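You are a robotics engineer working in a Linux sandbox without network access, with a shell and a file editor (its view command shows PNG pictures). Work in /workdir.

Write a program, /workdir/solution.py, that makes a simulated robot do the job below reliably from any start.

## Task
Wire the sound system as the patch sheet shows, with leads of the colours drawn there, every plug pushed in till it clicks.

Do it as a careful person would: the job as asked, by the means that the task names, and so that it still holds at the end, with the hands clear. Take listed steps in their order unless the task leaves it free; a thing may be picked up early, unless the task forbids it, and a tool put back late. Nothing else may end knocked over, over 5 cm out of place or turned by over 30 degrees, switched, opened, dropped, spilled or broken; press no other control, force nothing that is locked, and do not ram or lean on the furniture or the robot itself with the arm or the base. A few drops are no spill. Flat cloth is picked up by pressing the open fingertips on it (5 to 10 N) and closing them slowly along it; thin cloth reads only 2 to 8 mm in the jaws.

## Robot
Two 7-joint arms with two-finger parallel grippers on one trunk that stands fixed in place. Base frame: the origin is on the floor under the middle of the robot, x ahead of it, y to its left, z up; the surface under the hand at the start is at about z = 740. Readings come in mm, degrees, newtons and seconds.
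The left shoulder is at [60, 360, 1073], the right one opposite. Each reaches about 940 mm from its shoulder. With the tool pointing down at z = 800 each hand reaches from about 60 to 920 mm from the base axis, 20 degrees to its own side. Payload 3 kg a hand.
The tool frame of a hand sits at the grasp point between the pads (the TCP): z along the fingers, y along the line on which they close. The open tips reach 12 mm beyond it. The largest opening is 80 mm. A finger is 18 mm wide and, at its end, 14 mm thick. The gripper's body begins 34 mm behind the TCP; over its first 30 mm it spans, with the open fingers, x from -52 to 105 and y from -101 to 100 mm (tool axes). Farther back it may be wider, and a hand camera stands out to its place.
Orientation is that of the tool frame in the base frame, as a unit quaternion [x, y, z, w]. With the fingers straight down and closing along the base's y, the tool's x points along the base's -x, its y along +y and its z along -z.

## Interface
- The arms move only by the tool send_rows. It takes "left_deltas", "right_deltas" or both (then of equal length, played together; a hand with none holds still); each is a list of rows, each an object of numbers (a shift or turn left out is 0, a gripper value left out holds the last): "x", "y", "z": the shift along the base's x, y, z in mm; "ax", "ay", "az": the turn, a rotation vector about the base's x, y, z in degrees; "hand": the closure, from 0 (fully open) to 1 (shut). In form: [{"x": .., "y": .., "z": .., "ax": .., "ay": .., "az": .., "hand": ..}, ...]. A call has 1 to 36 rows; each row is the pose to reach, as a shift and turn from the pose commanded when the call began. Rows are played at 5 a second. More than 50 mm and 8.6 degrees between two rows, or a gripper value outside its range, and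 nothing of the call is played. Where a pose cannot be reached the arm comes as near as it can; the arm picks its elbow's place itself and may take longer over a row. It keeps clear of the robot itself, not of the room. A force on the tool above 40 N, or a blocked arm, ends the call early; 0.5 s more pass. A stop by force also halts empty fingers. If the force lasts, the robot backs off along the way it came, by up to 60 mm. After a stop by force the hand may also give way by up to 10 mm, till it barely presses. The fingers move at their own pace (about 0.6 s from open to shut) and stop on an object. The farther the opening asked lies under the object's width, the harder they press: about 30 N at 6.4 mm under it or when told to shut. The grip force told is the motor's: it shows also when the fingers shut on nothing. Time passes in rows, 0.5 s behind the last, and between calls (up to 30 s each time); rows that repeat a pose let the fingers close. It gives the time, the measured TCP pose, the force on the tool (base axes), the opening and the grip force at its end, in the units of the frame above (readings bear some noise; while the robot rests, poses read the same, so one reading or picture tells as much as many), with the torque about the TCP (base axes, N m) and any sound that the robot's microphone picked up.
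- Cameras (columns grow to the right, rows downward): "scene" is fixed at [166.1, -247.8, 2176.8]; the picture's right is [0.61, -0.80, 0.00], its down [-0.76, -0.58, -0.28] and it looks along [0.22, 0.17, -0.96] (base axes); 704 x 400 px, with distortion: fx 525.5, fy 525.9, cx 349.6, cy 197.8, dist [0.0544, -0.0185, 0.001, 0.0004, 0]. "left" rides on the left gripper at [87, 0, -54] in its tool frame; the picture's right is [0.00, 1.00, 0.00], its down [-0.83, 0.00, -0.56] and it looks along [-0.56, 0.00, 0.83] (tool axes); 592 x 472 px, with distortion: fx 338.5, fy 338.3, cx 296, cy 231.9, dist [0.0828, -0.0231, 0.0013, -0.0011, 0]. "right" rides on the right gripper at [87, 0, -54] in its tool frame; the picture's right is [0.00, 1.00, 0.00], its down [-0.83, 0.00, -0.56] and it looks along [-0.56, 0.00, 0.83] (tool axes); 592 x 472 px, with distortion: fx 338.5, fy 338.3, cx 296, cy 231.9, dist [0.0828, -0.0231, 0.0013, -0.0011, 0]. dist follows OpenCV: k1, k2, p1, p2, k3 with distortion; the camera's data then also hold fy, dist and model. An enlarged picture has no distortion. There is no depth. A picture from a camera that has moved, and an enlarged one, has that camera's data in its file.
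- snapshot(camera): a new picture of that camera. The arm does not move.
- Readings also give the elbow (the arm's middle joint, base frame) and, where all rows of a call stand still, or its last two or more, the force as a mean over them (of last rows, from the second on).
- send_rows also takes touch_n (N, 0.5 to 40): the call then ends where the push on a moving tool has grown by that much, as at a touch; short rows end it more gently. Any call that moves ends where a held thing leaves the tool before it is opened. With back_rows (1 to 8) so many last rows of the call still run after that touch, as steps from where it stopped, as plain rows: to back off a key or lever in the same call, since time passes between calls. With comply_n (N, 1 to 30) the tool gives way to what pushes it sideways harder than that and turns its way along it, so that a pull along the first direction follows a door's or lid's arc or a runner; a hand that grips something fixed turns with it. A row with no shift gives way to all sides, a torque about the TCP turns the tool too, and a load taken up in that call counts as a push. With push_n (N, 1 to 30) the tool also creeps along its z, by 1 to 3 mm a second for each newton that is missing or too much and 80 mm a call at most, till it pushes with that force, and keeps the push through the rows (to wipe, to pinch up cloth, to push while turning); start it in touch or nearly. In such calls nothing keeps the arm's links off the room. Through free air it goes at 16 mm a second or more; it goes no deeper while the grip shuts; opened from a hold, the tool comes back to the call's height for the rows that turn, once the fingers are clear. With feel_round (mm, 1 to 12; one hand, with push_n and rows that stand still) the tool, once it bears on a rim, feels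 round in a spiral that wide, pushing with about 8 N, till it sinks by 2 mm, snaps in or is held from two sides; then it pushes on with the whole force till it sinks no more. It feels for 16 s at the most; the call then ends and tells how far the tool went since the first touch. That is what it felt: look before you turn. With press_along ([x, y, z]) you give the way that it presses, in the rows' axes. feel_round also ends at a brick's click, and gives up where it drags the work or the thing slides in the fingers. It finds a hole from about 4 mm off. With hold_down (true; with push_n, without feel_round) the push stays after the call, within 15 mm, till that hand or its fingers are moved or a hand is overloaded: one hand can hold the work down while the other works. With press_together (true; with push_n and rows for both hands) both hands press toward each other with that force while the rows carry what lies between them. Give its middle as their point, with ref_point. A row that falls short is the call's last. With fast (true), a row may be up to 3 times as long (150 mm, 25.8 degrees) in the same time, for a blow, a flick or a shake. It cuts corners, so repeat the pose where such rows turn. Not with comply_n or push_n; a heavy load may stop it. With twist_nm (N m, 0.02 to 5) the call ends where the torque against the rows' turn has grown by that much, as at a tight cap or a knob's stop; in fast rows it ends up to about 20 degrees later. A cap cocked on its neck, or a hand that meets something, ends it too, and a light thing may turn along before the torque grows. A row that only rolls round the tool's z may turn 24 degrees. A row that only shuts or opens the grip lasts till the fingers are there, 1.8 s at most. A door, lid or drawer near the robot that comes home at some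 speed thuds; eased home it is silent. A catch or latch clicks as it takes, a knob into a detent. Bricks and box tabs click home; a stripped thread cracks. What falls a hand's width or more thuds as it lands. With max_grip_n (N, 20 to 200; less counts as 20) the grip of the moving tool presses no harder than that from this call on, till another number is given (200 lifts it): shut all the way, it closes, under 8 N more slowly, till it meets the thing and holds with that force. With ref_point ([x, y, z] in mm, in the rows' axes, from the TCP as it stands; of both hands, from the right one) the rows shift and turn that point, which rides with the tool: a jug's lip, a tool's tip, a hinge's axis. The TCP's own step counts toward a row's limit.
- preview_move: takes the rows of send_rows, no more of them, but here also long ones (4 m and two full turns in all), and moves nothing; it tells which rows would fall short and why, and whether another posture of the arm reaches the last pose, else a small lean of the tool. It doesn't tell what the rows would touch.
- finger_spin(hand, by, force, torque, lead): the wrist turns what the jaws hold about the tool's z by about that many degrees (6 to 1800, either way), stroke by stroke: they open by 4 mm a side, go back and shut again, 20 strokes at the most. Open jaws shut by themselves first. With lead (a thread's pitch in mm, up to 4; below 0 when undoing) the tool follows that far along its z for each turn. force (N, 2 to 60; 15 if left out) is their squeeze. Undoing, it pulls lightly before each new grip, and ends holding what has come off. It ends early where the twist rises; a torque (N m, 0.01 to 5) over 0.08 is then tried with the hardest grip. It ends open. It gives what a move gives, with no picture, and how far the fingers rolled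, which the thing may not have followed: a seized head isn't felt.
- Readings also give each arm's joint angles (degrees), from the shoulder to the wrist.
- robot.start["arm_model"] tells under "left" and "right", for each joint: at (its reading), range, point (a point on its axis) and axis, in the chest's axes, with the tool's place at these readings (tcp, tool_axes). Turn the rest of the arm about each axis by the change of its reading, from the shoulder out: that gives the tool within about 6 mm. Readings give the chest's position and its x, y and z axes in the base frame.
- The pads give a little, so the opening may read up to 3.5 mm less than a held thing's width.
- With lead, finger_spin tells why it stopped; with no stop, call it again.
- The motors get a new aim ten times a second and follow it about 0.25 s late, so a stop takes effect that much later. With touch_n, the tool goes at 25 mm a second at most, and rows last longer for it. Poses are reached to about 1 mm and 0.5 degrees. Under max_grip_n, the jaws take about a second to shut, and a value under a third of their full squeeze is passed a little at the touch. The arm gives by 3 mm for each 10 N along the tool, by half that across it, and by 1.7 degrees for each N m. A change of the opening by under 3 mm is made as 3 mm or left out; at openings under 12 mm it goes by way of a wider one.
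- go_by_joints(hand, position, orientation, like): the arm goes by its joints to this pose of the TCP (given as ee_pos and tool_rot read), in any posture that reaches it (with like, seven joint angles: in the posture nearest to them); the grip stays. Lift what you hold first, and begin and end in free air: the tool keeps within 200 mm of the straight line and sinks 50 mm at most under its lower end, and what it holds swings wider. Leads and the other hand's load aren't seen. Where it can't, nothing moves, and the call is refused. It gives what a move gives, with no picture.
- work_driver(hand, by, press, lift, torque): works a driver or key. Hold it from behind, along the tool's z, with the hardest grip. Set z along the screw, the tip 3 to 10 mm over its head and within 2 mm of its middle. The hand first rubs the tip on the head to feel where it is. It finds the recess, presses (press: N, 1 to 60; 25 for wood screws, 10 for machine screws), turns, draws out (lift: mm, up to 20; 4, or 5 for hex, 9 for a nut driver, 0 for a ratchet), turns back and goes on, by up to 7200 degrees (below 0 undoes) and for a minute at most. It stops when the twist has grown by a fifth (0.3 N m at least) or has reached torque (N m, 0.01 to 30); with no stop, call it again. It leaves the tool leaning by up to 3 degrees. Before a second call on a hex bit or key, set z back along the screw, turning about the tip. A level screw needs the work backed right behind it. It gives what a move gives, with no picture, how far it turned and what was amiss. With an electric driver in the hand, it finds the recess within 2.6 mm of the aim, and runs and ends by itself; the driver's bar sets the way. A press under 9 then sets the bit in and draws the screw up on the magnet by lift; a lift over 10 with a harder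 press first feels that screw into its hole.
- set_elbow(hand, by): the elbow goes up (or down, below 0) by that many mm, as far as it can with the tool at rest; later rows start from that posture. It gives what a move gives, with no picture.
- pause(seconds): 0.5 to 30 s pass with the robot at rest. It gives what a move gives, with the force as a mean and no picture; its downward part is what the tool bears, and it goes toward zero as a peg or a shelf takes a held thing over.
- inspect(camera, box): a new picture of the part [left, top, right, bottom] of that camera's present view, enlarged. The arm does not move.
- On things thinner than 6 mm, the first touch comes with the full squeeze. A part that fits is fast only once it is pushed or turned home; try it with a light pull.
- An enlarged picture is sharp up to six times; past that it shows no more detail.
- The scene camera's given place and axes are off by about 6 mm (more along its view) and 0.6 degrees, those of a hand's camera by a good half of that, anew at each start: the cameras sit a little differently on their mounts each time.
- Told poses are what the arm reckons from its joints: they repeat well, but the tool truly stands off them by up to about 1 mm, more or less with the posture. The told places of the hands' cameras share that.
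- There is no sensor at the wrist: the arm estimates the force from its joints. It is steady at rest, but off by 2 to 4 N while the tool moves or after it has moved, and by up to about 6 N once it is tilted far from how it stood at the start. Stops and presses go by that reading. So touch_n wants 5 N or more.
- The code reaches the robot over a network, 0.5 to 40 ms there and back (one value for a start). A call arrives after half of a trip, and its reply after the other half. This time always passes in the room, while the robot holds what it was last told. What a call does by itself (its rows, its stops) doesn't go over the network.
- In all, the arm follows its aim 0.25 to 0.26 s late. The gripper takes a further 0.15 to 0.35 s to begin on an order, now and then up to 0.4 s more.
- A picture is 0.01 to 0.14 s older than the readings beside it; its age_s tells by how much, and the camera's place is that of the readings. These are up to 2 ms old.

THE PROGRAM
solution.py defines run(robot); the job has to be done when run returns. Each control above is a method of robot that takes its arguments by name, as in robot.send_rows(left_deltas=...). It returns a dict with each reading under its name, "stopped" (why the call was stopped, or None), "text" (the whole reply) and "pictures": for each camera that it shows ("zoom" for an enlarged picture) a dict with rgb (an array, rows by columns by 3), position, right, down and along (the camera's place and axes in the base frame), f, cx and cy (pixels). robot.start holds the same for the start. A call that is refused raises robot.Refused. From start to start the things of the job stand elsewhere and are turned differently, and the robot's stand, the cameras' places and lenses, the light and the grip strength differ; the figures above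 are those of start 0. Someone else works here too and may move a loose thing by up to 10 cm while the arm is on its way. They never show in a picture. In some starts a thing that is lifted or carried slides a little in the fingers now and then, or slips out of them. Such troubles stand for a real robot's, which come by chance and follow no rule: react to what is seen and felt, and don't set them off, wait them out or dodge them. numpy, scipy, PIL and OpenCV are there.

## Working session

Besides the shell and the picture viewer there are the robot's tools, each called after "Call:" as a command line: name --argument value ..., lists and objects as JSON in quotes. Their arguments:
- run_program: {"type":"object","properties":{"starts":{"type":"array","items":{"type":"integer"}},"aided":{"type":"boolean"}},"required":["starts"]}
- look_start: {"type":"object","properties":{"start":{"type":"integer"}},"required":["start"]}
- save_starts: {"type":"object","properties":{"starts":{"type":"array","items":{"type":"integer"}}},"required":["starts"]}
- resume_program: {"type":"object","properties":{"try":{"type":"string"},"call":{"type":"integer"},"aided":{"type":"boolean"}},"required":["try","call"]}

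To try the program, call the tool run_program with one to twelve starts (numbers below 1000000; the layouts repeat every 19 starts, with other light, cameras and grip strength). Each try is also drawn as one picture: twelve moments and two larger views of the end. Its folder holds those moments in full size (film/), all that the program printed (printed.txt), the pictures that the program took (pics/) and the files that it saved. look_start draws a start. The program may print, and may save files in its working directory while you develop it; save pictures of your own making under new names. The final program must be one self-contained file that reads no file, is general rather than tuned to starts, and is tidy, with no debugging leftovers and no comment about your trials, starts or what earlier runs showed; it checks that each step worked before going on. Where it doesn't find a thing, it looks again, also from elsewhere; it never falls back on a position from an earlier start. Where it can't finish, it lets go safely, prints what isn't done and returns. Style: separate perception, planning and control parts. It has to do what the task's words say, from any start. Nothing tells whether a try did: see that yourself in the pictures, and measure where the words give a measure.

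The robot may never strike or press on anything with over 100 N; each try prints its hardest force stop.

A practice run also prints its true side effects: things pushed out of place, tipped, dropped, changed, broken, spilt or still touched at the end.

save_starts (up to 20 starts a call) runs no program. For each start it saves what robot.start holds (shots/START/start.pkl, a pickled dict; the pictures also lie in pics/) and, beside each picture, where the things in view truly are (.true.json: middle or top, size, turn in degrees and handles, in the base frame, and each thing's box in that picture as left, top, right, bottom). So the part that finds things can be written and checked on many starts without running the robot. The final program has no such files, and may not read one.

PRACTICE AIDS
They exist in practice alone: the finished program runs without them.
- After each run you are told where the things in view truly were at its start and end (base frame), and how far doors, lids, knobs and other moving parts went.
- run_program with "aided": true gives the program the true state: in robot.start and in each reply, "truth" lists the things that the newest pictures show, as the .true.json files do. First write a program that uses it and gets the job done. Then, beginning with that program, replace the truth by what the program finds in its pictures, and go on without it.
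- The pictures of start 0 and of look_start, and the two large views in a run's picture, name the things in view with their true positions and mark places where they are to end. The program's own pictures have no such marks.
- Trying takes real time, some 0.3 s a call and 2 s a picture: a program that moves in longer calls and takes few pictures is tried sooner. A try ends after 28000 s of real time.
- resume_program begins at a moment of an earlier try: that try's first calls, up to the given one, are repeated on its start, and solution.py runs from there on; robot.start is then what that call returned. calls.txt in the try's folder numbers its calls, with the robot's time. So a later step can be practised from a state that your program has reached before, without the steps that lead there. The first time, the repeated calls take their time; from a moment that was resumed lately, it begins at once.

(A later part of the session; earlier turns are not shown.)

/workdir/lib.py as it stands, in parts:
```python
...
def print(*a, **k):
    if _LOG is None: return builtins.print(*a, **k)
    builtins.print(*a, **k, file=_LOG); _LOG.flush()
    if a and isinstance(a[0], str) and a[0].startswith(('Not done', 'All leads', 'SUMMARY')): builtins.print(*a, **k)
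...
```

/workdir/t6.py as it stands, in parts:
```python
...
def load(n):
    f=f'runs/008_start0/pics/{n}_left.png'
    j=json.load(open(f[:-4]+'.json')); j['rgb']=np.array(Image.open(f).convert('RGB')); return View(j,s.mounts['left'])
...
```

```bash
cd /workdir && sed -n 143,164p runs/027_start145/log.txt | cut -c1-150; python3 - <<'E'
import json,glob,cv2,numpy as np
fs=[]
for j in sorted(glob.glob('/workdir/runs/027_start145/pics/*.json')):
    if 'true' in j: continue
    d=json.load(open(j)); fs.append((j,d))
print(fs[0][1].keys())
sel=[(j,d) for j,d in fs if 150<int(j.split('/')[-1][:3])<185]
for j,d in sel: print(j[-14:],np.round(d['position']))
E
```

```text
   t279.9 l n6 [361.2 306.4 816.8] e[-0.4 -0.1 -0.4] r[ 0.  0. -0.] F[-3.0, -2.5, -1.9] w31.7 j[-40, 24, 63, 152, 119, -25, -115] {'touch_n': 7.0} 
   t284.6 l n18 [361.2 306.4 995. ] e[ -0.8   0.3 -80.2] r[ 0.  -0.6 -0.1] F[-1.5, -1.1, -2.9] w49.7 j[-78, 8, 93, 144, 164, -33, -165] {'touch_n': 7.
   t285.8 l n6 [567.1 300.8 986.9] e[-204.5    5.6  -72.3] r[ -3.2 -28.4 -13.6] F[-0.8, -0.6, -2.5] w79.7 j[-76, 9, 91, 144, 163, -33, -165]  ['left h
   top 0.89
TRACK 0 (array([3., 0., 0.]), np.float64(0.25))
   seat 2 [ 5.   -0.98  0.  ] 1.08
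   seat 1 [ 4.   -0.98  0.  ] 1.14
   t287.9 l n9 [566.4  66.2 986.9] e[-200.4  236.9  -72.3] r[ -3.1 -28.4 -13.2] F[-1.1, -0.3, -1.6] w79.7 j[-72, 9, 88, 143, 163, -33, -163]  ['left h
   top 0.3
TRACK 1 None
   t290.3 l n8 [566.4  66.2 986.9] e[-197.5  234.   -72.2] r[ -2.9 -28.8 -13.2] F[-2.4, -0.2, -2.4] w79.7 j[-69, 9, 86, 143, 162, -33, -162]  ['left h
   top 0.31
TRACK 1 None
   t292.4 l n9 [ 547.3   66.2 1095.2] e[-177.8  232.4 -179.8] r[ -2.9 -28.8 -13.1] F[-0.8, 0.5, -1.7] w79.7 j[-69, 9, 86, 143, 162, -33, -162]  ['left
UNWIND left [-68.9, 8.8, 86.2, 142.7, 162.3, -33.0, -161.8] [-17.2, -30.7, 37.9, 172.1, 33.8, 32.5, -24.3] 296.4 [-0.1  0.5  0. ]
   top 0.3
TRACK 1 None
   t300.3 l n8 [566.4  66.2 986.9] e[-0.1 -0.2 -0.1] r[ 0.  -0.1  0.2] F[0.7, -0.6, -0.6] w79.7 j[-14, 33, 49, 96, -11, 82, 38]  
   top 0.95
   seat 1 [ 1.   -0.01  0.  ] 1.63
SEATS {(0, 2): [4.8, -1.0], (0, 1): [3.8, -1.0], (1, 1): [1.0, -0.5]}
   t303.7 l n7 [ 429.3  278.6 1069.1] e[-0.8  0.1 -0. ] r[-0.3 -0.2  0.2] F[-1.9, -0.7, -1.4] w79.7 j[-39, -20, 45, 131, 15, 89, -2]  
dict_keys(['position', 'right', 'down', 'along', 'f', 'cx', 'cy', 'fy', 'dist', 'model', 'age_s'])
/158_left.json [ 372.  316. 1153.]
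/160_left.json [ 275.  140. 1012.]
/163_left.json [ 356.  438. 1011.]
/165_left.json [ 374.  265. 1064.]
/177_left.json [274. 329. 961.]
/180_left.json [277. 325. 961.]
/182_left.json [279. 322. 960.]
```

```bash
cd /workdir && sed -n 133,142p runs/027_start145/log.txt | cut -c1-140; for r in 026_start127 027_start143; do grep -B3 "^PUSH.*False False" runs/$r/log.txt | cut -c1-260; done; cat > t16.py <<'E'
import re,glob,numpy as np
# calls in which the hand fell short without a stop, and wrist states
for f in sorted(glob.glob('runs/01[369]_*/log.txt')+glob.glob('runs/02[67]_*/log.txt')):
    n=0;j5=0;first=None
    for l in open(f):
        m=re.match(r'   t(\S+) (.) n\d+ \[(.*?)\] e\[(.*?)\] r\[(.*?)\].* j\[(.*?)\]',l)
        if not m: continue
        e=np.array(m[4].split(),float); j=np.array(m[6].split(','),float)
        j5=max(j5,abs(j[4]))
        if np.linalg.norm(e)>8 and 'stopped' not in l and 'push_n' not in l:
            n+=1; first=first or (m[1],m[2],m[3],m[4],m[6])
    if n or j5>100: print(f[5:-8],n,j5,first)
E
python3 t16.py
```

```text
CLOSE 13 []
GRASP 42 True [ 1.3 -0.8  0. ] -2 1.68 28 Grasp(position=array([439.77, 255.1 , 754.5 ]), yaw=12.0, tilt=12, opening=35, along=2, hover=18.0
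FETCH (Grasp(position=array([400.99, 266.9 , 757.5 ]), yaw=-13.62988695621118, tilt=4.0, opening=14.0, along=-37.0, hover=0.0, gate=array([0
   t263.8 l n6 [401.  266.9 872. ] e[-0.4 -0.1  0. ] r[ 0.   0.2 -0.1] F[0.3, -1.6, -0.3] w13.9 j[14, -9, 2, 167, 1, 18, 1]  
   t264.8 l n2 [401.  266.9 807.5] e[-0.9  0.2  0.6] r[ 0.   0.2 -0.1] F[0.4, -1.1, -1.8] w13.9 j[13, 6, 1, 166, -3, 4, 4]  
   t267.9 l n13 [401.  266.9 757.5] e[-0.5 -0.3 -0.1] r[ 0.   0.2 -0.1] F[-0.3, 0.2, -0.5] w13.9 j[16, 19, -1, 163, -4, -6, 5] {'touch_n': 9
   t269.0 l n1 [401.  266.9 757.5] e[-0.5 -0.3 -0.1] r[ 0.   0.1 -0.1] F[-0.4, 0.2, -0.4] w3.6 j[16, 19, -1, 163, -4, -6, 5]  
   t272.4 l n14 [360.9 306.9 766.5] e[ 0.4 -0.1  0. ] r[ 0.   0.2 -0.1] F[-0.8, -0.1, -0.9] w3.6 j[11, 15, -3, 171, -7, -10, 1] {'touch_n': 
   t273.9 l n5 [360.9 306.9 756.6] e[ 0.3 -0.5  0.2] r[ 0.   0.1 -0.1] F[-1.8, -3.2, -0.2] w3.6 j[11, 18, -3, 170, -6, -12, 1] {'touch_n': 9
   t275.1 l n1 [361.2 306.4 756.8] e[0.  0.1 0. ] r[ 0.  0. -0.] F[-1.9, -3.2, -0.6] w31.7 j[11, 18, -3, 170, -6, -12, 1]  
   t735.7 r n1 [ 596.9 -264.1  754.5] e[-0.5  0.1  1. ] r[ 0.1 -0.1  0. ] F[-0.5, -0.4, 0.3] w14.8 j[22, 34, -11, 130, -16, 8, 60]  
   t736.9 r n3 [ 602.  -267.2  759.5] e[ 0.   0.3 -0.1] r[ 0.1 -0.1  0. ] F[0.9, -1.3, -2.0] w14.8 j[21, 33, -11, 130, -15, 9, 59] {'touch_n': 12.0} 
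   t744.1 r n16 [ 614.6 -395.   822. ] e[-0.7 39.7  1.2] r[ 0.2 -0.5 -9.9] F[3.1, 5.0, -4.1] w14.8 j[-4, 24, 3, 134, -13, 10, 18] {'touch_n': 12.0} ["stopped in row 14 (right hand): the force on the tool changed by as much as was asked; the commanded pose now 
PUSH (3, 2) False False [-52.7  37.2  29.1] [ 0.03 -2.1   0.57]
   t578.0 l n6 [525.5 -45.4 754.5] e[ 0.2 -0.3 -0.3] r[-0.1  0.3 -0.1] F[0.9, -1.0, -1.2] w27.9 j[46, 41, -4, 112, -20, 24, 87] {'touch_n': 9.0} 
   t579.1 l n1 [525.5 -45.4 754.5] e[0.3 0.1 0. ] r[-0.1  0.3 -0.1] F[0.5, -0.5, -1.8] w14.7 j[46, 41, -4, 112, -20, 24, 87]  
   t585.2 l n20 [512.2 147.3 822. ] e[  -0.6 -137.9    1.8] r[-0.6  0.3 17.3] F[0.8, -1.5, -0.8] w15.2 j[41, 26, -3, 126, -22, 22, 75] {'touch_n': 12.0} ["stopped in row 11 (left hand): the force on the tool changed by as much as was asked; the commanded pose 
PUSH (1, 4) False False [ -52.6 -137.7   31.1] [-0.03 -1.26  0.23]
013_start101 11 76.0 ('365.3', 'r', ' 260.8 -176.2  957.8', '  2.9 -13.6   2.2', '65, -49, -32, 174, -28, 56, 119')
013_start103 0 117.0 None
013_start96 0 134.0 None
016_start101 0 110.0 None
016_start107 0 121.0 None
016_start108 3 54.0 ('656.2', 'r', ' 610.1 -395.5  822. ', ' 2.  11.9 -1.1', '-21, 25, 15, 134, -19, 10, 8')
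016_start110 3 110.0 ('506.5', 'r', ' 314.8 -456.3  889.1', ' -0.3 -30.1   6.9', '18, -43, -60, 174, -60, 46, 77')
016_start112 1 68.0 ('581.2', 'l', ' 612.7 -166.   975.9', '-24.9  18.4  -6. ', '31, 69, 36, 27, -19, 105, 35')
016_start113 4 25.0 ('359.1', 'r', '719.1 -19.2 986.9', '-15.8 -28.4   4.6', '22, 63, 4, 28, 6, 109, 25')
016_start115 0 133.0 None
019_start120 0 110.0 None
019_start121 1 116.0 ('764.2', 'r', ' 461.4  134.4 1028.2', ' 11.6 -55.   -4.4', '164, -64, -92, 93, -44, 92, 76')
019_start122 0 114.0 None
019_start124 0 108.0 None
019_start126 0 114.0 None
026_start131 1 72.0 ('671.4', 'l', ' 613.5 -165.1  975.9', '-24.3  17.5  -5.8', '32, 67, 27, 28, -12, 104, 34')
026_start132 3 46.0 ('48.7', 'r', '715.9 -20.5 986.9', '-13.2 -25.    3.5', '23, 67, 0, 22, 10, 112, 25')
026_start134 0 134.0 None
027_start139 0 102.0 None
027_start140 1 112.0 ('771.0', 'r', ' 461.5  133.8 1028.2', ' 11.1 -54.8  -4.6', '164, -65, -91, 93, -46, 93, 76')
027_start141 0 117.0 None
027_start143 0 110.0 None
027_start145 5 164.0 ('284.6', 'l', '361.2 306.4 995. ', ' -0.8   0.3 -80.2', '-78, 8, 93, 144, 164, -33, -165')
027_start155 2 120.0 ('888.5', 'r', ' 362.9 -339.4  995. ', '  -1.     0.5 -147.4', '70, 28, -80, 152, -120, -33, 120')
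```

```bash
cd /workdir && cat > t17.py <<'E'
import re,glob,numpy as np
for f in sorted(glob.glob('runs/019_*/log.txt')+glob.glob('runs/02[67]_*/log.txt')):
    L=[]
    for l in open(f):
        m=re.match(r'   t(\S+) (.) n\d+ \[(.*?)\] e\[(.*?)\] r\[(.*?)\].* w(\S+) j\[(.*?)\]',l)
        if m: L.append((m[1],m[2],np.array(m[3].split(),float).round().astype(int).tolist(),round(np.linalg.norm(np.array(m[4].split(),float))),m[6],[int(x) for x in m[7].split(',')]))
    idx=[i for i,r in enumerate(L) if abs(r[5][4])>100]
    if idx:
        print(f[5:-8],len(idx))
        for i in sorted(set([idx[0]-1,idx[0],idx[-1],idx[-1]+1])): print('  ',*L[i])
E
python3 t17.py
```

```text
019_start120 5
   169.1 l [410, 218, 821] 0 0.0 [5, 8, 6, 159, -68, 2, 74]
   172.2 l [410, 218, 771] 1 0.0 [8, 21, 2, 148, -104, 2, 110]
   176.8 l [410, 218, 754] 0 15.0 [-6, 25, 15, 146, -110, 7, 112]
   184.6 l [514, 254, 822] 0 15.0 [-15, 17, 20, 146, -52, 9, 56]
019_start121 2
   691.7 r [442, -345, 821] 1 0.0 [10, 8, 3, 159, 62, 1, -68]
   694.8 r [442, -345, 771] 1 0.0 [6, 22, 9, 146, 106, -2, -112]
   705.3 r [442, -345, 758] 1 14.7 [6, 25, 7, 143, 116, -2, -123]
   719.1 r [515, -97, 822] 1 14.7 [69, 26, -33, 137, 28, 13, 13]
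019_start122 6
   159.4 l [396, 280, 821] 1 0.0 [47, 6, -20, 162, 81, 4, -88]
   162.5 l [396, 280, 771] 1 0.0 [51, 20, -23, 153, 110, 9, -115]
   168.9 l [396, 280, 758] 1 14.5 [52, 23, -24, 151, 114, 11, -118]
   178.7 l [520, 179, 822] 0 14.5 [71, 26, -40, 141, 50, 13, -14]
019_start124 6
   166.2 l [427, 416, 821] 0 0.0 [88, -25, -116, 157, -86, 15, 47]
   169.3 l [427, 416, 771] 1 0.0 [97, -37, -127, 152, -105, 21, 60]
   175.7 l [427, 416, 759] 1 14.5 [97, -41, -128, 150, -108, 23, 62]
   185.6 l [523, 284, 822] 1 14.5 [118, -37, -118, 142, -81, 30, 67]
019_start126 8
   267.9 l [351, 268, 804] 1 13.7 [-67, -28, 107, 165, 85, 25, -59]
   271.0 l [351, 268, 754] 0 13.7 [-80, -40, 123, 159, 102, 31, -70]
   677.5 r [439, -396, 754] 1 14.8 [11, 25, -4, 144, 114, 2, -116]
   695.1 r [518, -47, 822] 0 14.8 [76, 31, -36, 131, 31, 17, 16]
026_start134 3
   158.6 l [389, 335, 872] 0 27.8 [-11, -13, 26, 174, 39, 8, -37]
   160.0 l [389, 335, 804] 1 27.8 [6, 12, 13, 155, 112, -4, -108]
   164.2 l [389, 335, 754] 1 14.5 [25, 23, -9, 148, 134, 4, -130]
   174.4 l [520, 229, 822] 1 14.5 [49, 19, -26, 146, 32, 7, -8]
027_start139 4
   267.7 l [349, 258, 806] 1 13.7 [-62, -34, 105, 165, 86, 31, -42]
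   270.8 l [349, 258, 756] 0 13.7 [-74, -43, 121, 159, 102, 34, -52]
   278.1 l [369, 318, 757] 0 31.8 [-84, -46, 119, 159, 102, 38, -63]
   281.1 l [369, 318, 817] 1 31.8 [-69, -38, 99, 165, 84, 36, -52]
027_start140 2
   699.0 r [442, -346, 821] 0 0.0 [13, 8, 0, 159, 63, 1, -69]
   702.1 r [442, -346, 771] 1 0.0 [8, 22, 6, 146, 106, -1, -111]
   712.5 r [442, -346, 758] 1 15.0 [9, 24, 4, 144, 112, -1, -118]
   726.2 r [515, -98, 822] 1 14.8 [68, 26, -32, 137, 27, 13, 13]
027_start141 6
   167.9 l [405, 280, 821] 1 0.0 [30, 6, -4, 162, 74, 2, -83]
   171.0 l [405, 280, 771] 1 0.0 [33, 19, -7, 151, 109, 4, -117]
   177.5 l [405, 280, 758] 0 14.6 [35, 22, -10, 149, 114, 6, -122]
   187.1 l [519, 177, 822] 0 14.6 [66, 23, -35, 142, 40, 11, -6]
027_start143 6
   177.5 l [427, 417, 821] 1 0.0 [88, -25, -115, 157, -89, 18, 64]
   180.6 l [427, 417, 771] 1 0.0 [97, -37, -126, 152, -106, 24, 75]
   186.7 l [427, 417, 758] 0 14.7 [98, -40, -127, 151, -109, 26, 77]
   196.7 l [522, 284, 822] 0 14.7 [116, -38, -117, 142, -83, 32, 68]
027_start145 14
   275.1 l [361, 306, 757] 0 31.7 [11, 18, -3, 170, -6, -12, 1]
   279.9 l [361, 306, 817] 1 31.7 [-40, 24, 63, 152, 119, -25, -115]
   705.4 r [438, -396, 754] 1 14.4 [13, 25, -6, 145, 113, 3, -115]
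   723.0 r [517, -47, 822] 1 14.4 [76, 30, -36, 131, 32, 17, 16]
027_start155 6
   875.4 r [463, -320, 754] 0 3.8 [-14, 24, 9, 150, -53, 4, 49]
   880.8 r [363, -340, 764] 2 3.8 [2, 20, -15, 156, -102, -6, 93]
   889.7 r [431, -354, 1069] 233 79.6 [70, 28, -80, 152, -120, -33, 120]
   899.0 r [370, -388, 958] 0 79.6 [-27, -36, 26, 168, 21, 46, -95]
```

```bash
cd /workdir && ls && cp -r src src_v6 && wc -l src/*.py && cat src/y_arm.py
```

```text
__pycache__
build.py
dev.py
e1.py
e2.py
e3.py
e4.py
e5.py
e6.py
e7.py
e8.py
ed.py
ev.sh
fetches.pkl
heights.pkl
lib.py
lib_old.py
log.txt
mkexp.py
mkrel.py
mont.py
p1.py
p2.py
pics
rp.py
runs
shots
solution.py
src
src_v1
src_v2
src_v3
src_v4
src_v5
start0
t1.py
t10.py
t11.py
t12.py
t13.py
t14.py
t15.py
t16.py
t17.py
t2.py
t3.py
t4.py
t5.py
t6.py
t7.py
t8.py
t9.py
t_exp.py
t_survey.py
tab.py
v
viz.py
   255 src/a_base.py
   194 src/b_row.py
   118 src/c_sheet.py
   383 src/d_leads.py
    63 src/dbg.py
   278 src/e_plan.py
   152 src/y_arm.py
   490 src/z_job.py
  1933 total
# ----------------------------------------------------------------------------------------------
# Control: the arms
# ----------------------------------------------------------------------------------------------

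class Snagged(Exception):
    """A hand can't be moved without towing something."""


class Arms:
    """Moves the hands along straight lines and keeps the newest readings."""
    MAX_ROWS = 36
    GIVE = 0.37               # of the arm, in mm for each newton
    OUT_OF_CORDS = TABLE_Z + 255.0      # no cord that is plugged at both ends reaches the fingers here
    GENTLY = dict(stride=10.0, touch_n=7.0)
    EASY_POSTURE = [10.0, 0.0, 0.0, 130.0, 0.0, 70.0, 15.0]

    def __init__(self, robot):
        self.robot = robot
        self.reading = robot.start
        self.aim = {hand: self.pose(hand) for hand in HANDS}
        self.mount = {hand: np.zeros(6) for hand in HANDS}

    def pose(self, hand):
        return Pose(np.array(self.reading[hand + "_ee_pos"], float),
                    Rotation.from_quat(self.reading[hand + "_tool_rot"]))

    def opening(self, hand):
        return self.reading[hand + "_gripper_width"]

    def look(self, hand, box=None):
        if box is None:
            reply = self.robot.snapshot(camera=hand)
            self.truth = reply.get("truth")  #D
            return View(reply["pictures"][hand], self.mount[hand])
        return View(self.robot.inspect(camera=hand, box=box)["pictures"]["zoom"], self.mount[hand])

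    def _steps(self, hand, poses, stride):
        steps, last = [], self.aim[hand]
        for pose in poses:
            shift = pose.position - last.position
            turn = (pose.rotation * last.rotation.inv()).as_rotvec()
            count = int(np.ceil(max(np.linalg.norm(shift) / stride, np.degrees(np.linalg.norm(turn)) / 8.0, 1)))
            steps += [Pose(last.position + shift * k / count, Rotation.from_rotvec(turn * k / count) * last.rotation)
                      for k in range(1, count + 1)]
            last = pose
        return steps

    def _rows(self, hand, steps, opening):
        rows = []
        for step in steps:
            shift = step.position - self.aim[hand].position
            turn = (step.rotation * self.aim[hand].rotation.inv()).as_rotvec(degrees=True)
            rows.append({k: float(v) for k, v in zip(("x", "y", "z", "ax", "ay", "az"), (*shift, *turn))})
            if opening is not None:
                rows[-1]["hand"] = float(np.clip(1 - opening / FULL_OPENING, 0, 1))
        return rows

    def follow(self, paths, opening=None, stride=46.0, rest=0, **options):
        """Takes each named hand through its poses. Returns whether nothing stopped them."""
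        steps = {hand: self._steps(hand, poses, stride) for hand, poses in paths.items()}
        count = max(map(len, steps.values())) + rest
        steps = {hand: path + path[-1:] * (count - len(path)) for hand, path in steps.items()}
        for first in range(0, count, self.MAX_ROWS):
            parts = {hand: path[first:first + self.MAX_ROWS] for hand, path in steps.items()}
            rows = {hand + "_deltas": self._rows(hand, part, opening) for hand, part in parts.items()}
            self.reading = self.robot.send_rows(**rows, **options)
            DBG.move(self, parts, options)  #D
            for hand, part in parts.items():
                self._update_aim(hand, part[-1], self.reading["stopped"] or "push_n" in options)
            if self.reading["stopped"]:
                return False
        return True

    def _update_aim(self, hand, asked, changed):
        """Keeps track of the commanded pose, from which rows count. Under load the hand stands off it."""
        reached, force = self.pose(hand), np.array(self.reading[hand + "_force"], float)
        load = np.linalg.norm(force)
        if changed or np.linalg.norm(reached.position - asked.position) > 1.5 + 1.6 * self.GIVE * load:
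            asked = reached.shifted(-self.GIVE * force * (load > 6.0))
        self.aim[hand] = asked

    def move(self, hand, *poses, **options):
        return self.follow({hand: poses or [self.aim[hand]]}, **options)

    def unwind(self, hand):
        """Turns the first and third joints back once they have drifted apart. The hand must be in free air."""
        angles, aim = self.reading[hand + "_joint angles"], self.aim[hand]
        if abs(angles[0] - angles[2]) > 60:
            with contextlib.suppress(self.robot.Refused):
                self.reading = self.robot.go_by_joints(hand=hand, position=aim.position.tolist(),
                                                       orientation=aim.rotation.as_quat().tolist(), like=self.EASY_POSTURE)
                self._update_aim(hand, aim, False)
            print('UNWIND', hand, angles, self.reading[hand + "_joint angles"], self.reading["t"], (self.pose(hand).position - aim.position).round(1))  #D

    def press(self, hand, way, force, sway=0.0, **options):
        """Presses along a level direction, circling by sway meanwhile. Returns whether something clicked."""
        here = self.aim[hand]
        ring = [here.shifted(sway * (np.cos(angle) * UP + np.sin(angle) * np.cross(UP, way)))
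                for angle in np.linspace(0, 2 * np.pi, 9) if sway]
        self.move(hand, *ring, here, rest=3, push_n=force, press_along=[float(v) for v in way], **options)
        return self.heard("snap") or self.heard("click")

    def heard(self, sound):
        return sound in str(self.reading.get("heard"))

    def come_down(self, hand, pose, opening=None):
        """Lowers the hand to a pose, gently at the end. Returns whether it got there."""
        height = self.aim[hand].position[2] - pose.position[2]
        if height < 50 or self.move(hand, pose.shifted(50 * UP), opening=opening):
            self.move(hand, *(pose.shifted(rest * UP) for rest in (4.0, 2.0, 1.0, 0.0)), opening=opening, stride=5.0,
                      touch_n=9.0)
        return self.pose(hand).position[2] - pose.position[2] < 3.0

    def grip(self, hand):
        self.move(hand, opening=0.0)
        return self.opening(hand)

    def rise(self, hand, z):
        self.move(hand, self.aim[hand].shifted(max(z - self.aim[hand].position[2], 0.0) * UP))

    def withdraw(self, hand, opening, way, lean, hues):
        """Opens the fingers a little and draws them out slowly, up and leaning against way, till they are free of cords.

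        Once over the things they open wider, lest a plug is caught between them.
        """
        self.move(hand, self.pose(hand), opening=opening)
        out = UP - lean * way
        self.move(hand, self.aim[hand].shifted(60 * out), **self.GENTLY)
        for aside, roll in ((0.0, 36), (40.0, 45), (-80.0, 45), (110.0, 54), (-140.0, 54), (70.0, 54)):
            rest = max(self.OUT_OF_CORDS - self.aim[hand].position[2], 0.0)
            if not self.move(hand, self.aim[hand].shifted(rest * out), opening=max(opening, 50.0), **self.GENTLY):
                slack = 30 * unit(self.reading[hand + "_force"])
            elif cord_on_fingers(self.look(hand), self.pose(hand), self.opening(hand), hues):
                slack, roll = -90 * out, 66
            else:
                print('   free', cord_on_fingers.stat)  #D
                return
            print('SNAG', self.pose(hand).position, self.reading[hand + "_force"], slack)  #D
            self.shake_off(hand, slack, aside * np.cross(UP, way), roll)
        raise Snagged(f"a cord hangs on the {hand} hand")

    def shake_off(self, hand, slack, shift, roll):
        """Gives slack to a cord that has caught on a finger's pad and rolls the open hand to both sides, till it drops."""
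        self.move(hand, self.aim[hand].shifted(slack), self.aim[hand].shifted(slack + shift), opening=FULL_OPENING,
                  **self.GENTLY)
        upright = self.aim[hand]
        for side in (1, -1):
            turns = Rotation.from_euler("x", side * np.arange(3.0, roll + 1, 3.0)[:, None], degrees=True)
            self.move(hand, *(Pose(upright.position, upright.rotation * turn) for turn in turns), **self.GENTLY)
            self.move(hand, upright)
```

```bash
cd /workdir && cat src/e_plan.py
```

```text
# ----------------------------------------------------------------------------------------------
# Planning
# ----------------------------------------------------------------------------------------------

BARREL_GRIP_Z = TABLE_Z + 14.5
CORD_GRIP_Z = TABLE_Z + 13.6
CORD_DROP_Z = TABLE_Z + 40.0  # a cord that is let go lower down may spring up onto a finger's pad
CORD_OPENING = 14.0
LOOSE_OPENING = 32.0          # lets a barrel through, however it lies
FINGER_THICKNESS = 14.0
FINGERTIP = 13.0              # below the TCP


@dataclass
class Grasp:
    """Where the hand takes hold; along is that place on the plug, or on the cord behind it.

    Under raised cords the shut fingers come down at a gate, a shift from there, and slide in at
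    the height hover, which pushes the cords aside.
    """
    position: np.ndarray
    yaw: float
    tilt: float
    opening: float
    along: float = 0.0
    hover: float = 0.0
    gate: np.ndarray = field(default_factory=lambda: np.zeros(3))

    def pose(self):
        return Pose(self.position, tool_rotation(self.yaw, self.tilt))


class Reach:
    """Which poses the arms reach with ease."""

    def __init__(self, start):
        self.chest, axes = np.array(start["chest position"]), np.array(start["chest axes"])
        self.shoulders = {hand: self.chest + np.array(start["arm_model"][hand]["point"][1]) @ axes for hand in HANDS}

    def strain(self, hand, *poses):
        """0 in the middle of the arm's range and 1 at its end, for the worst of the poses."""
        strains = []
        for pose in poses:
            axis = pose.rotation.apply(UP)
            arm = pose.position - 207.0 * axis - self.shoulders[hand]
            stretch = np.linalg.norm(arm - 88.0 * unit(arm - (arm @ axis) * axis))
            twist = wrap(yaw_of(-pose.rotation.apply([1.0, 0, 0])) - yaw_of(arm) - 20.0)
            across = (pose.position - self.shoulders[hand]) @ unit(self.chest - self.shoulders[hand])
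            strains += [abs(stretch - 465.0) / 235.0, abs(twist) / 125.0, (across - 260.0) / 350.0]
        return max(strains)

    def best_hand(self, *poses):
        return min(HANDS, key=lambda hand: self.strain(hand, *poses))

    def reaches(self, *poses):
        return self.strain(self.best_hand(*poses), *poses) < 1.0

    def first_within(self, hand, poses):
        """The first of the poses that the hand reaches, or else the easiest."""
        return min(poses, key=lambda pose: max(self.strain(hand, pose), 1.0))


def hand_underside(opening):
    """Points on the lower faces of the gripper's body, its camera and its fingers, in the tool frame."""
    inner = opening / 2
    faces = [(-30, 30, 0, 50, -34), (-22, 22, 50, 102, -34), (-52, -25, 0, 16, -44), (70, 105, 0, 22, -43),
             (-9, 9, inner, inner + FINGER_THICKNESS, 12), (-11, 11, inner, inner + 26, -15)]
    points = np.concatenate([np.insert(grid(np.linspace(x0, x1, 7), np.r_[np.arange(y0, y1, 5.0), y1]), 2, z, axis=1)
                             for x0, x1, y0, y1, z in faces])
    return np.r_[points, points * [1, -1, 1]]


def meets_units(pose, opening, units, plugged):
    """Whether the hand, come down from above, would meet a unit or a plug that is in."""
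    points = pose.to_base(hand_underside(opening))
    for number, box in enumerate(units):
        left, before, height = box.front().left(points), box.front().before(points), points[:, 2] - box.middle[2]
        if np.any((before < 4) & (np.abs(left) < box.half_width() + 4) & (points[:, 2] < TABLE_Z + UNIT_HEIGHT + 3)):
            return True
        for index in (index for owner, index in plugged if owner == number):
            aside = np.abs(left - box.front().left(box.socket(index)))
            for length, half_width, top in ((35.5, 10, 9), (46, 6, 3), (62, 5, -8)):
                if np.any((before < length) & (aside < half_width) & (height < top)):
                    return True
    return False


class Surroundings:
    """One plug, its cord and what else may be in the way of the fingers there."""

    def __init__(self, relief, lead, row, units, plugged):
        self.row, self.units, self.plugged = row, units, plugged
        table, self.plug = relief.lying(), lead.plugs[0]
        plugs = [plug for colour in range(len(table.tints)) for plug in table.find_plugs(colour)]
        same = [plug for plug in plugs if plug.colour == self.plug.colour
                and np.linalg.norm(plug.position - self.plug.position) < 14]
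        self.lies_flat, self.plug = bool(same), (same + [self.plug])[0]
        self.cord, self.clear_views = relief.course(lead, self.lies_flat)
        bare = grid(np.r_[BOOT_END_AT:-BARREL_HALF, BARREL_HALF:TIP_AT], np.arange(-3.0, 3.1))
        others = relief.others(self.plug, self.cord)
        others = np.concatenate([others, over_barrel(self.plug, others)] + [
            plug.point(*bare.T) - TABLE_Z * UP for plug in plugs if plug is not self.plug])
        own = beside(resampled(self.cord, 1.0), np.arange(-2.0, 2.1))
        self.points = np.r_[others, own.reshape(-1, 3)]         # one for each square mm
        self.along = np.r_[np.full(len(others), -np.inf), BOOT_END_AT - np.arange(len(own)).repeat(5)]

    def _areas(self, grasp, among, box, shifts=np.zeros((1, 2))):
        """The area of these points in a box (back, ahead, half width) round the grasp, for each shift of it."""
        tips = grasp.position[2] - TABLE_Z - FINGERTIP
        among = among & (np.abs(self.along - grasp.along) > 80) & (self.points[:, 2] > tips - 5.5)
        along, across = local(self.points[among], grasp.position, grasp.yaw)
        near = np.hypot(along, across) < np.abs(box).sum() + np.linalg.norm(shifts, axis=1).max()
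        along, across = along[near] - shifts[:, :1], across[near] - shifts[:, 1:]
        return ((along > box[0]) & (along < box[1]) & (np.abs(across) < box[2])).sum(1)

    def _under_fingers(self, grasp, among):
        return self._areas(grasp, among, (-12, 13, grasp.opening / 2 + FINGER_THICKNESS + 2.5))[0]

    def _find_gate(self, grasp, hover, length):
        """Gives the grasp a way in and out if it needs one; length is how far the load sticks out ahead.

        Returns the area of what is still in the way.
        """
        height = self.points[:, 2]
        stuck = (height < hover + 3) | (self.row.before(self.points) < 60)
        everything, load = np.full(len(height), True), (0, length, 9)
        blocked = self._under_fingers(grasp, stuck)
        pushed = self._under_fingers(grasp, ~stuck) + self._areas(grasp, everything, load)[0]
        if pushed < 5:
            return blocked
        shifts = grid(np.arange(-96.0, 31.0, 6.0), np.arange(-60.0, 61.0, 6.0))
        raised = height > hover - 6
        covering = everything if self._areas(grasp, ~raised, load)[0] > 5 else raised
        left = self._areas(grasp, raised, (-14, 15, 18), shifts) + self._areas(grasp, covering, (0, length + 3, 11), shifts)
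        for k in np.argsort(left + 0.3 * np.linalg.norm(shifts, axis=1))[:25]:
            gate = shifts[k, 0] * heading(grasp.yaw) + shifts[k, 1] * heading(grasp.yaw + 90)
            if (self.row.before(grasp.position + gate + length * heading(grasp.yaw)) > 12
                    and not meets_units(grasp.pose().shifted(gate + 4 * UP), 16.0, self.units, self.plugged)):
                grasp.gate, grasp.hover = gate, hover
                return blocked + left[k]
        return blocked + pushed

    def barrel_grasp(self, reaches):
        """The best grasp of the barrel and the area of what is in its way, or (None, inf).

        The fingers may stand askew, since they turn the plug into line as they close.
        """
        options, height = [], self.points[:, 2]
        for along, tilt, skew, opening in itertools.product((-2, -5, -8, 2), (12, 16), range(-28, 29, 7), (35, 28, 23)):
            grasp = Grasp(np.r_[self.plug.point(along)[:2], BARREL_GRIP_Z], self.plug.yaw + skew, tilt, opening, along)
            fits = opening > 20 + 0.42 * abs(skew) and (abs(skew) < 15 or abs(along) < 3)
            if self.lies_flat and fits and reaches(grasp):
                area = self._under_fingers(grasp, height < 21) + 0.02 * self._under_fingers(grasp, height >= 21)
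                options.append((area + (abs(along + 2) + abs(skew) + abs(28 - opening)) / 3 + (tilt - 12) / 2, grasp))
        for _, grasp in sorted(options, key=lambda option: option[0]):
            if not meets_units(grasp.pose(), grasp.opening, self.units, self.plugged):
                return grasp, self._find_gate(grasp, 18.0, TIP_AT - grasp.along + 2)
        return None, np.inf

    def _holds(self):
        """Where the pin or the cord may be held: the place on the lead and in space, its yaws, and its clear views."""
        for along in (35.0, 42.0) if self.lies_flat else ():
            yield along, np.r_[self.plug.point(along)[:2], PIN_RADIUS], self.plug.yaw, 3
        for k in range(3, min(len(self.cord) - 4, 75), 2):
            tangent, views = unit(self.cord[k - 3] - self.cord[k + 3]), self.clear_views[k - 2:k + 3].min()
            if views > 1 and abs(tangent[2]) < 0.55:
                yield BOOT_END_AT - 4.0 * k, self.cord[k], yaw_of(tangent), views

    def fetch_grasps(self, reach):
        """The grasps of the pin or cord with nothing else at its height under the fingers, each with its clear views."""
        for along, spot, yaw, views in self._holds():
            position = np.r_[spot[:2], max(CORD_GRIP_Z, TABLE_Z + spot[2] + 3.0 + 8.0 * (spot[2] < 9))]
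            for skew in (0, 180, -25, 25, 155, 205):
                grasp = Grasp(position, wrap(yaw + skew), 4.0, CORD_OPENING + 8 * bool(skew % 180), along)
                if (reach.reaches(grasp.pose()) and self._under_fingers(grasp, self.points[:, 2] < spot[2] + 11.5) < 6
                        and not meets_units(grasp.pose(), grasp.opening, self.units, self.plugged)):
                    yield grasp, views
                    break

    def _lift(self, grasp):
        """How high the fingertips may take the cord: over the other cords, unless one of them lies across it."""
        line = np.r_[self.plug.point(np.arange(TIP_AT, BOOT_END_AT, -4.0)) - TABLE_Z * UP + 6 * UP, self.cord]
        line = line[np.abs(TIP_AT - 4.0 * np.arange(len(line)) - grasp.along) < 110]
        others = self.points[np.abs(self.along - grasp.along) > 160]
        gaps, nearest = cKDTree(line[:, :2]).query(others[:, :2])
        covered = np.sum((gaps < 4) & (others[:, 2] > line[nearest, 2] + 3)) > 10
        return grasp.position[2] - TABLE_Z - FINGERTIP + 9.0 if covered else SOCKET_HEIGHT + 4.0

    def _towed(self, grasp, goals, turn):
        """Where the plug's boot comes to lie for each goal. A short cord takes it along, a long one tows or shoves it."""
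        boots, start, length = self.cord[0, :2], grasp.position[:2], BOOT_END_AT - grasp.along
        chord = np.linalg.norm(boots - start)
        rigid = goals + chord * heading(yaw_of(boots - start) + turn)[:2]
        for places in np.linspace(start, goals, 9)[1:]:
            gaps = np.linalg.norm(boots - places, axis=1, keepdims=True) + 1e-6
            boots = places + (boots - places) * np.clip(gaps, 0.9 * chord, (chord + length) / 2) / gaps
        return boots + np.clip(1.25 - length / 160, 0, 1) * (rigid - boots)

    def _fetch_costs(self, grasp, goals, turn, lift):
        """For each goal, how badly the plug and its cord would lie and how much the fingers would sweep along."""
        def room(places, among):
            return cKDTree(np.r_[self.points[among, :2], [[-1e4, 0]]]).query(places)[0]

        row, start, boots = self.row, grasp.position[:2], self._towed(grasp, goals, turn)
        pointing = -np.sign(grasp.along) * (boots - goals) / np.linalg.norm(boots - goals + 1e-6, axis=1, keepdims=True)
        lead = boots + np.array([74, 50, 30, 15, -30, -60])[:, None, None] * pointing
        staying = self.along < 110 - CORD_LENGTH
        crowding = np.maximum(0, [24, 28, 44, 44, 28, 24] - room(lead, staying).T) @ [0.7, 1, 1, 1, 0.4, 0.3]
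        swept = np.maximum(0, 24 - room(np.linspace(start, goals, 9)[2:], staying & (self.points[:, 2] > lift - 4))).sum(0)
        skew = np.degrees(np.arccos(np.clip(pointing @ heading(row.yaw)[:2], -1, 1)))
        sides = [row.left(box.middle) + side * (box.half_width() + 110) for box in self.units for side in (-1, 1)]
        ends = np.array([lead[0], goals])
        astray = (np.abs(row.left(ends) - np.clip(row.left(ends), min(sides), max(sides)))
                  + 1.5 * np.maximum(0, row.before(ends) + 55 - row.depth)).sum(0)
        return (crowding + 1.5 * swept + np.maximum(0, 28 - room(goals, staying)) + 0.4 * np.maximum(0, skew - 40)
                + np.maximum(0, np.abs(row.before(lead[2]) - 180) - 50) + 2.0 * astray
                + 0.05 * (np.linalg.norm(goals - start, axis=1) + abs(turn)) + 0.1 * abs(grasp.along))

    def fetch_plan(self, reach, anchor, rng):
        """A grasp of the pin or cord, the pose to take it to so that the plug lies free, and the fingertips' height.

        anchor is where the cord's other end is fixed, if it is. Gives None if there is no such grasp.
        """
        shifts = grid(np.arange(-180.0, 201.0, 20.0), np.arange(-180.0, 181.0, 20.0))
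        shifts = shifts[np.linalg.norm(shifts, axis=1) > 35] @ [heading(self.row.yaw)[:2], heading(self.row.yaw + 90)[:2]]
        turns = (0, 50, -50, 90, -90, 125, -125) if abs(wrap(self.plug.yaw - self.row.yaw)) > 80 else (0,)
        options = []
        for grasp, views in self.fetch_grasps(reach):
            lift, goals = self._lift(grasp), grasp.position[:2] + shifts
            base = (rng.uniform(0, 10) + 0.1 * self._under_fingers(grasp, self.points[:, 2] > 0) + grasp.opening
                    + 50.0 * (3 - views))
            for turn in turns if grasp.along > BOOT_END_AT - 45 else (0,):
                costs = base + self._fetch_costs(grasp, goals, turn, lift) + rng.uniform(0, 3, len(goals))
                if anchor is not None:
                    costs[np.linalg.norm(goals - anchor[:2], axis=1) > CORD_LENGTH - abs(BOOT_END_AT - grasp.along) - 45] = np.inf
                options += [(costs[k], grasp, goals[k], turn, lift) for k in np.argsort(costs)[:6] if np.isfinite(costs[k])]
        for cost, grasp, place, turn, lift in sorted(options, key=lambda option: option[0]):
            z = CORD_GRIP_Z + 3 if grasp.along > 0 else max(CORD_DROP_Z, grasp.position[2])
            halfway, goal = (Pose(np.r_[place, z], tool_rotation(grasp.yaw + part * turn, grasp.tilt)) for part in (0.5, 1.0))
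            if (reach.reaches(grasp.pose(), halfway, goal) and not meets_units(goal, LOOSE_OPENING, self.units, self.plugged)
                    and self._find_gate(grasp, grasp.position[2] - TABLE_Z - 2.5, 0.0) < 6):
                self.cost = cost; self.turn = turn; self.pred = self._towed(grasp, place[None], turn)[0]  #D
                return grasp, goal, lift
        return None


def first_plugs(leads, links, places, plugged, row):
    """By which plug and in which socket a lead may be begun, so that few plugs end up under a cord.

    links are all of one colour. Gives a cost, the lead with that plug first, and the socket; the best come first.
    """
    def shade(plug, label):
        return max(0.0, 1 - abs(row.left(plug.position) - row.left(places[label])) / SOCKET_PITCH)

    def within(place, among):
        """How far a place lies behind the cord of one of these links, where that has little slack."""
        spans = [np.sort([row.left(places[end]) for end in link.ends]) - row.left(place) for link in among]
        return max([np.clip(min(-low, high) / SOCKET_PITCH, 0, 1) for low, high in spans if high - low > 0.7 * CORD_LENGTH] + [0])

    loose = [plug for lead in leads for plug in lead.plugs]
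    wired = [link for link in links if link.ends[0] in plugged]
    hemmed = {plug: within(plug.position, wired) * (row.before(plug.position) < 160) for plug in loose}
    options = {}
    for lead, link, first in itertools.product(leads, [link for link in links if link not in wired], (0, 1)):
        lead = lead if turning(lead.path) > 0 else lead.reversed()
        lead, (near, far) = (lead.reversed(), link.ends[::-1]) if first else (lead, link.ends)
        plug, partner = lead.plugs
        cost = 2 * shade(partner, near) + sum(shade(partner, label) for label in plugged)
        cost += sum(shade(other, link.ends[0]) + shade(other, link.ends[1]) + 2 * within(other.position, [link])
                    for other in loose if other not in lead.plugs)
        cost += 0.5 * max((shade(plug, label) for label in plugged), default=0.0) + 9.0 * (plug.score == 0)
        cost += 5 * hemmed[plug] * (1 - within(places[near], wired))
        cost += (2 * np.linalg.norm(plug.position - places[near]) + np.linalg.norm(partner.position - places[far])) / 400
        if plug not in options or cost < options[plug][0]:
            options[plug] = cost, lead, near
    return sorted(options.values(), key=lambda option: option[0])
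```

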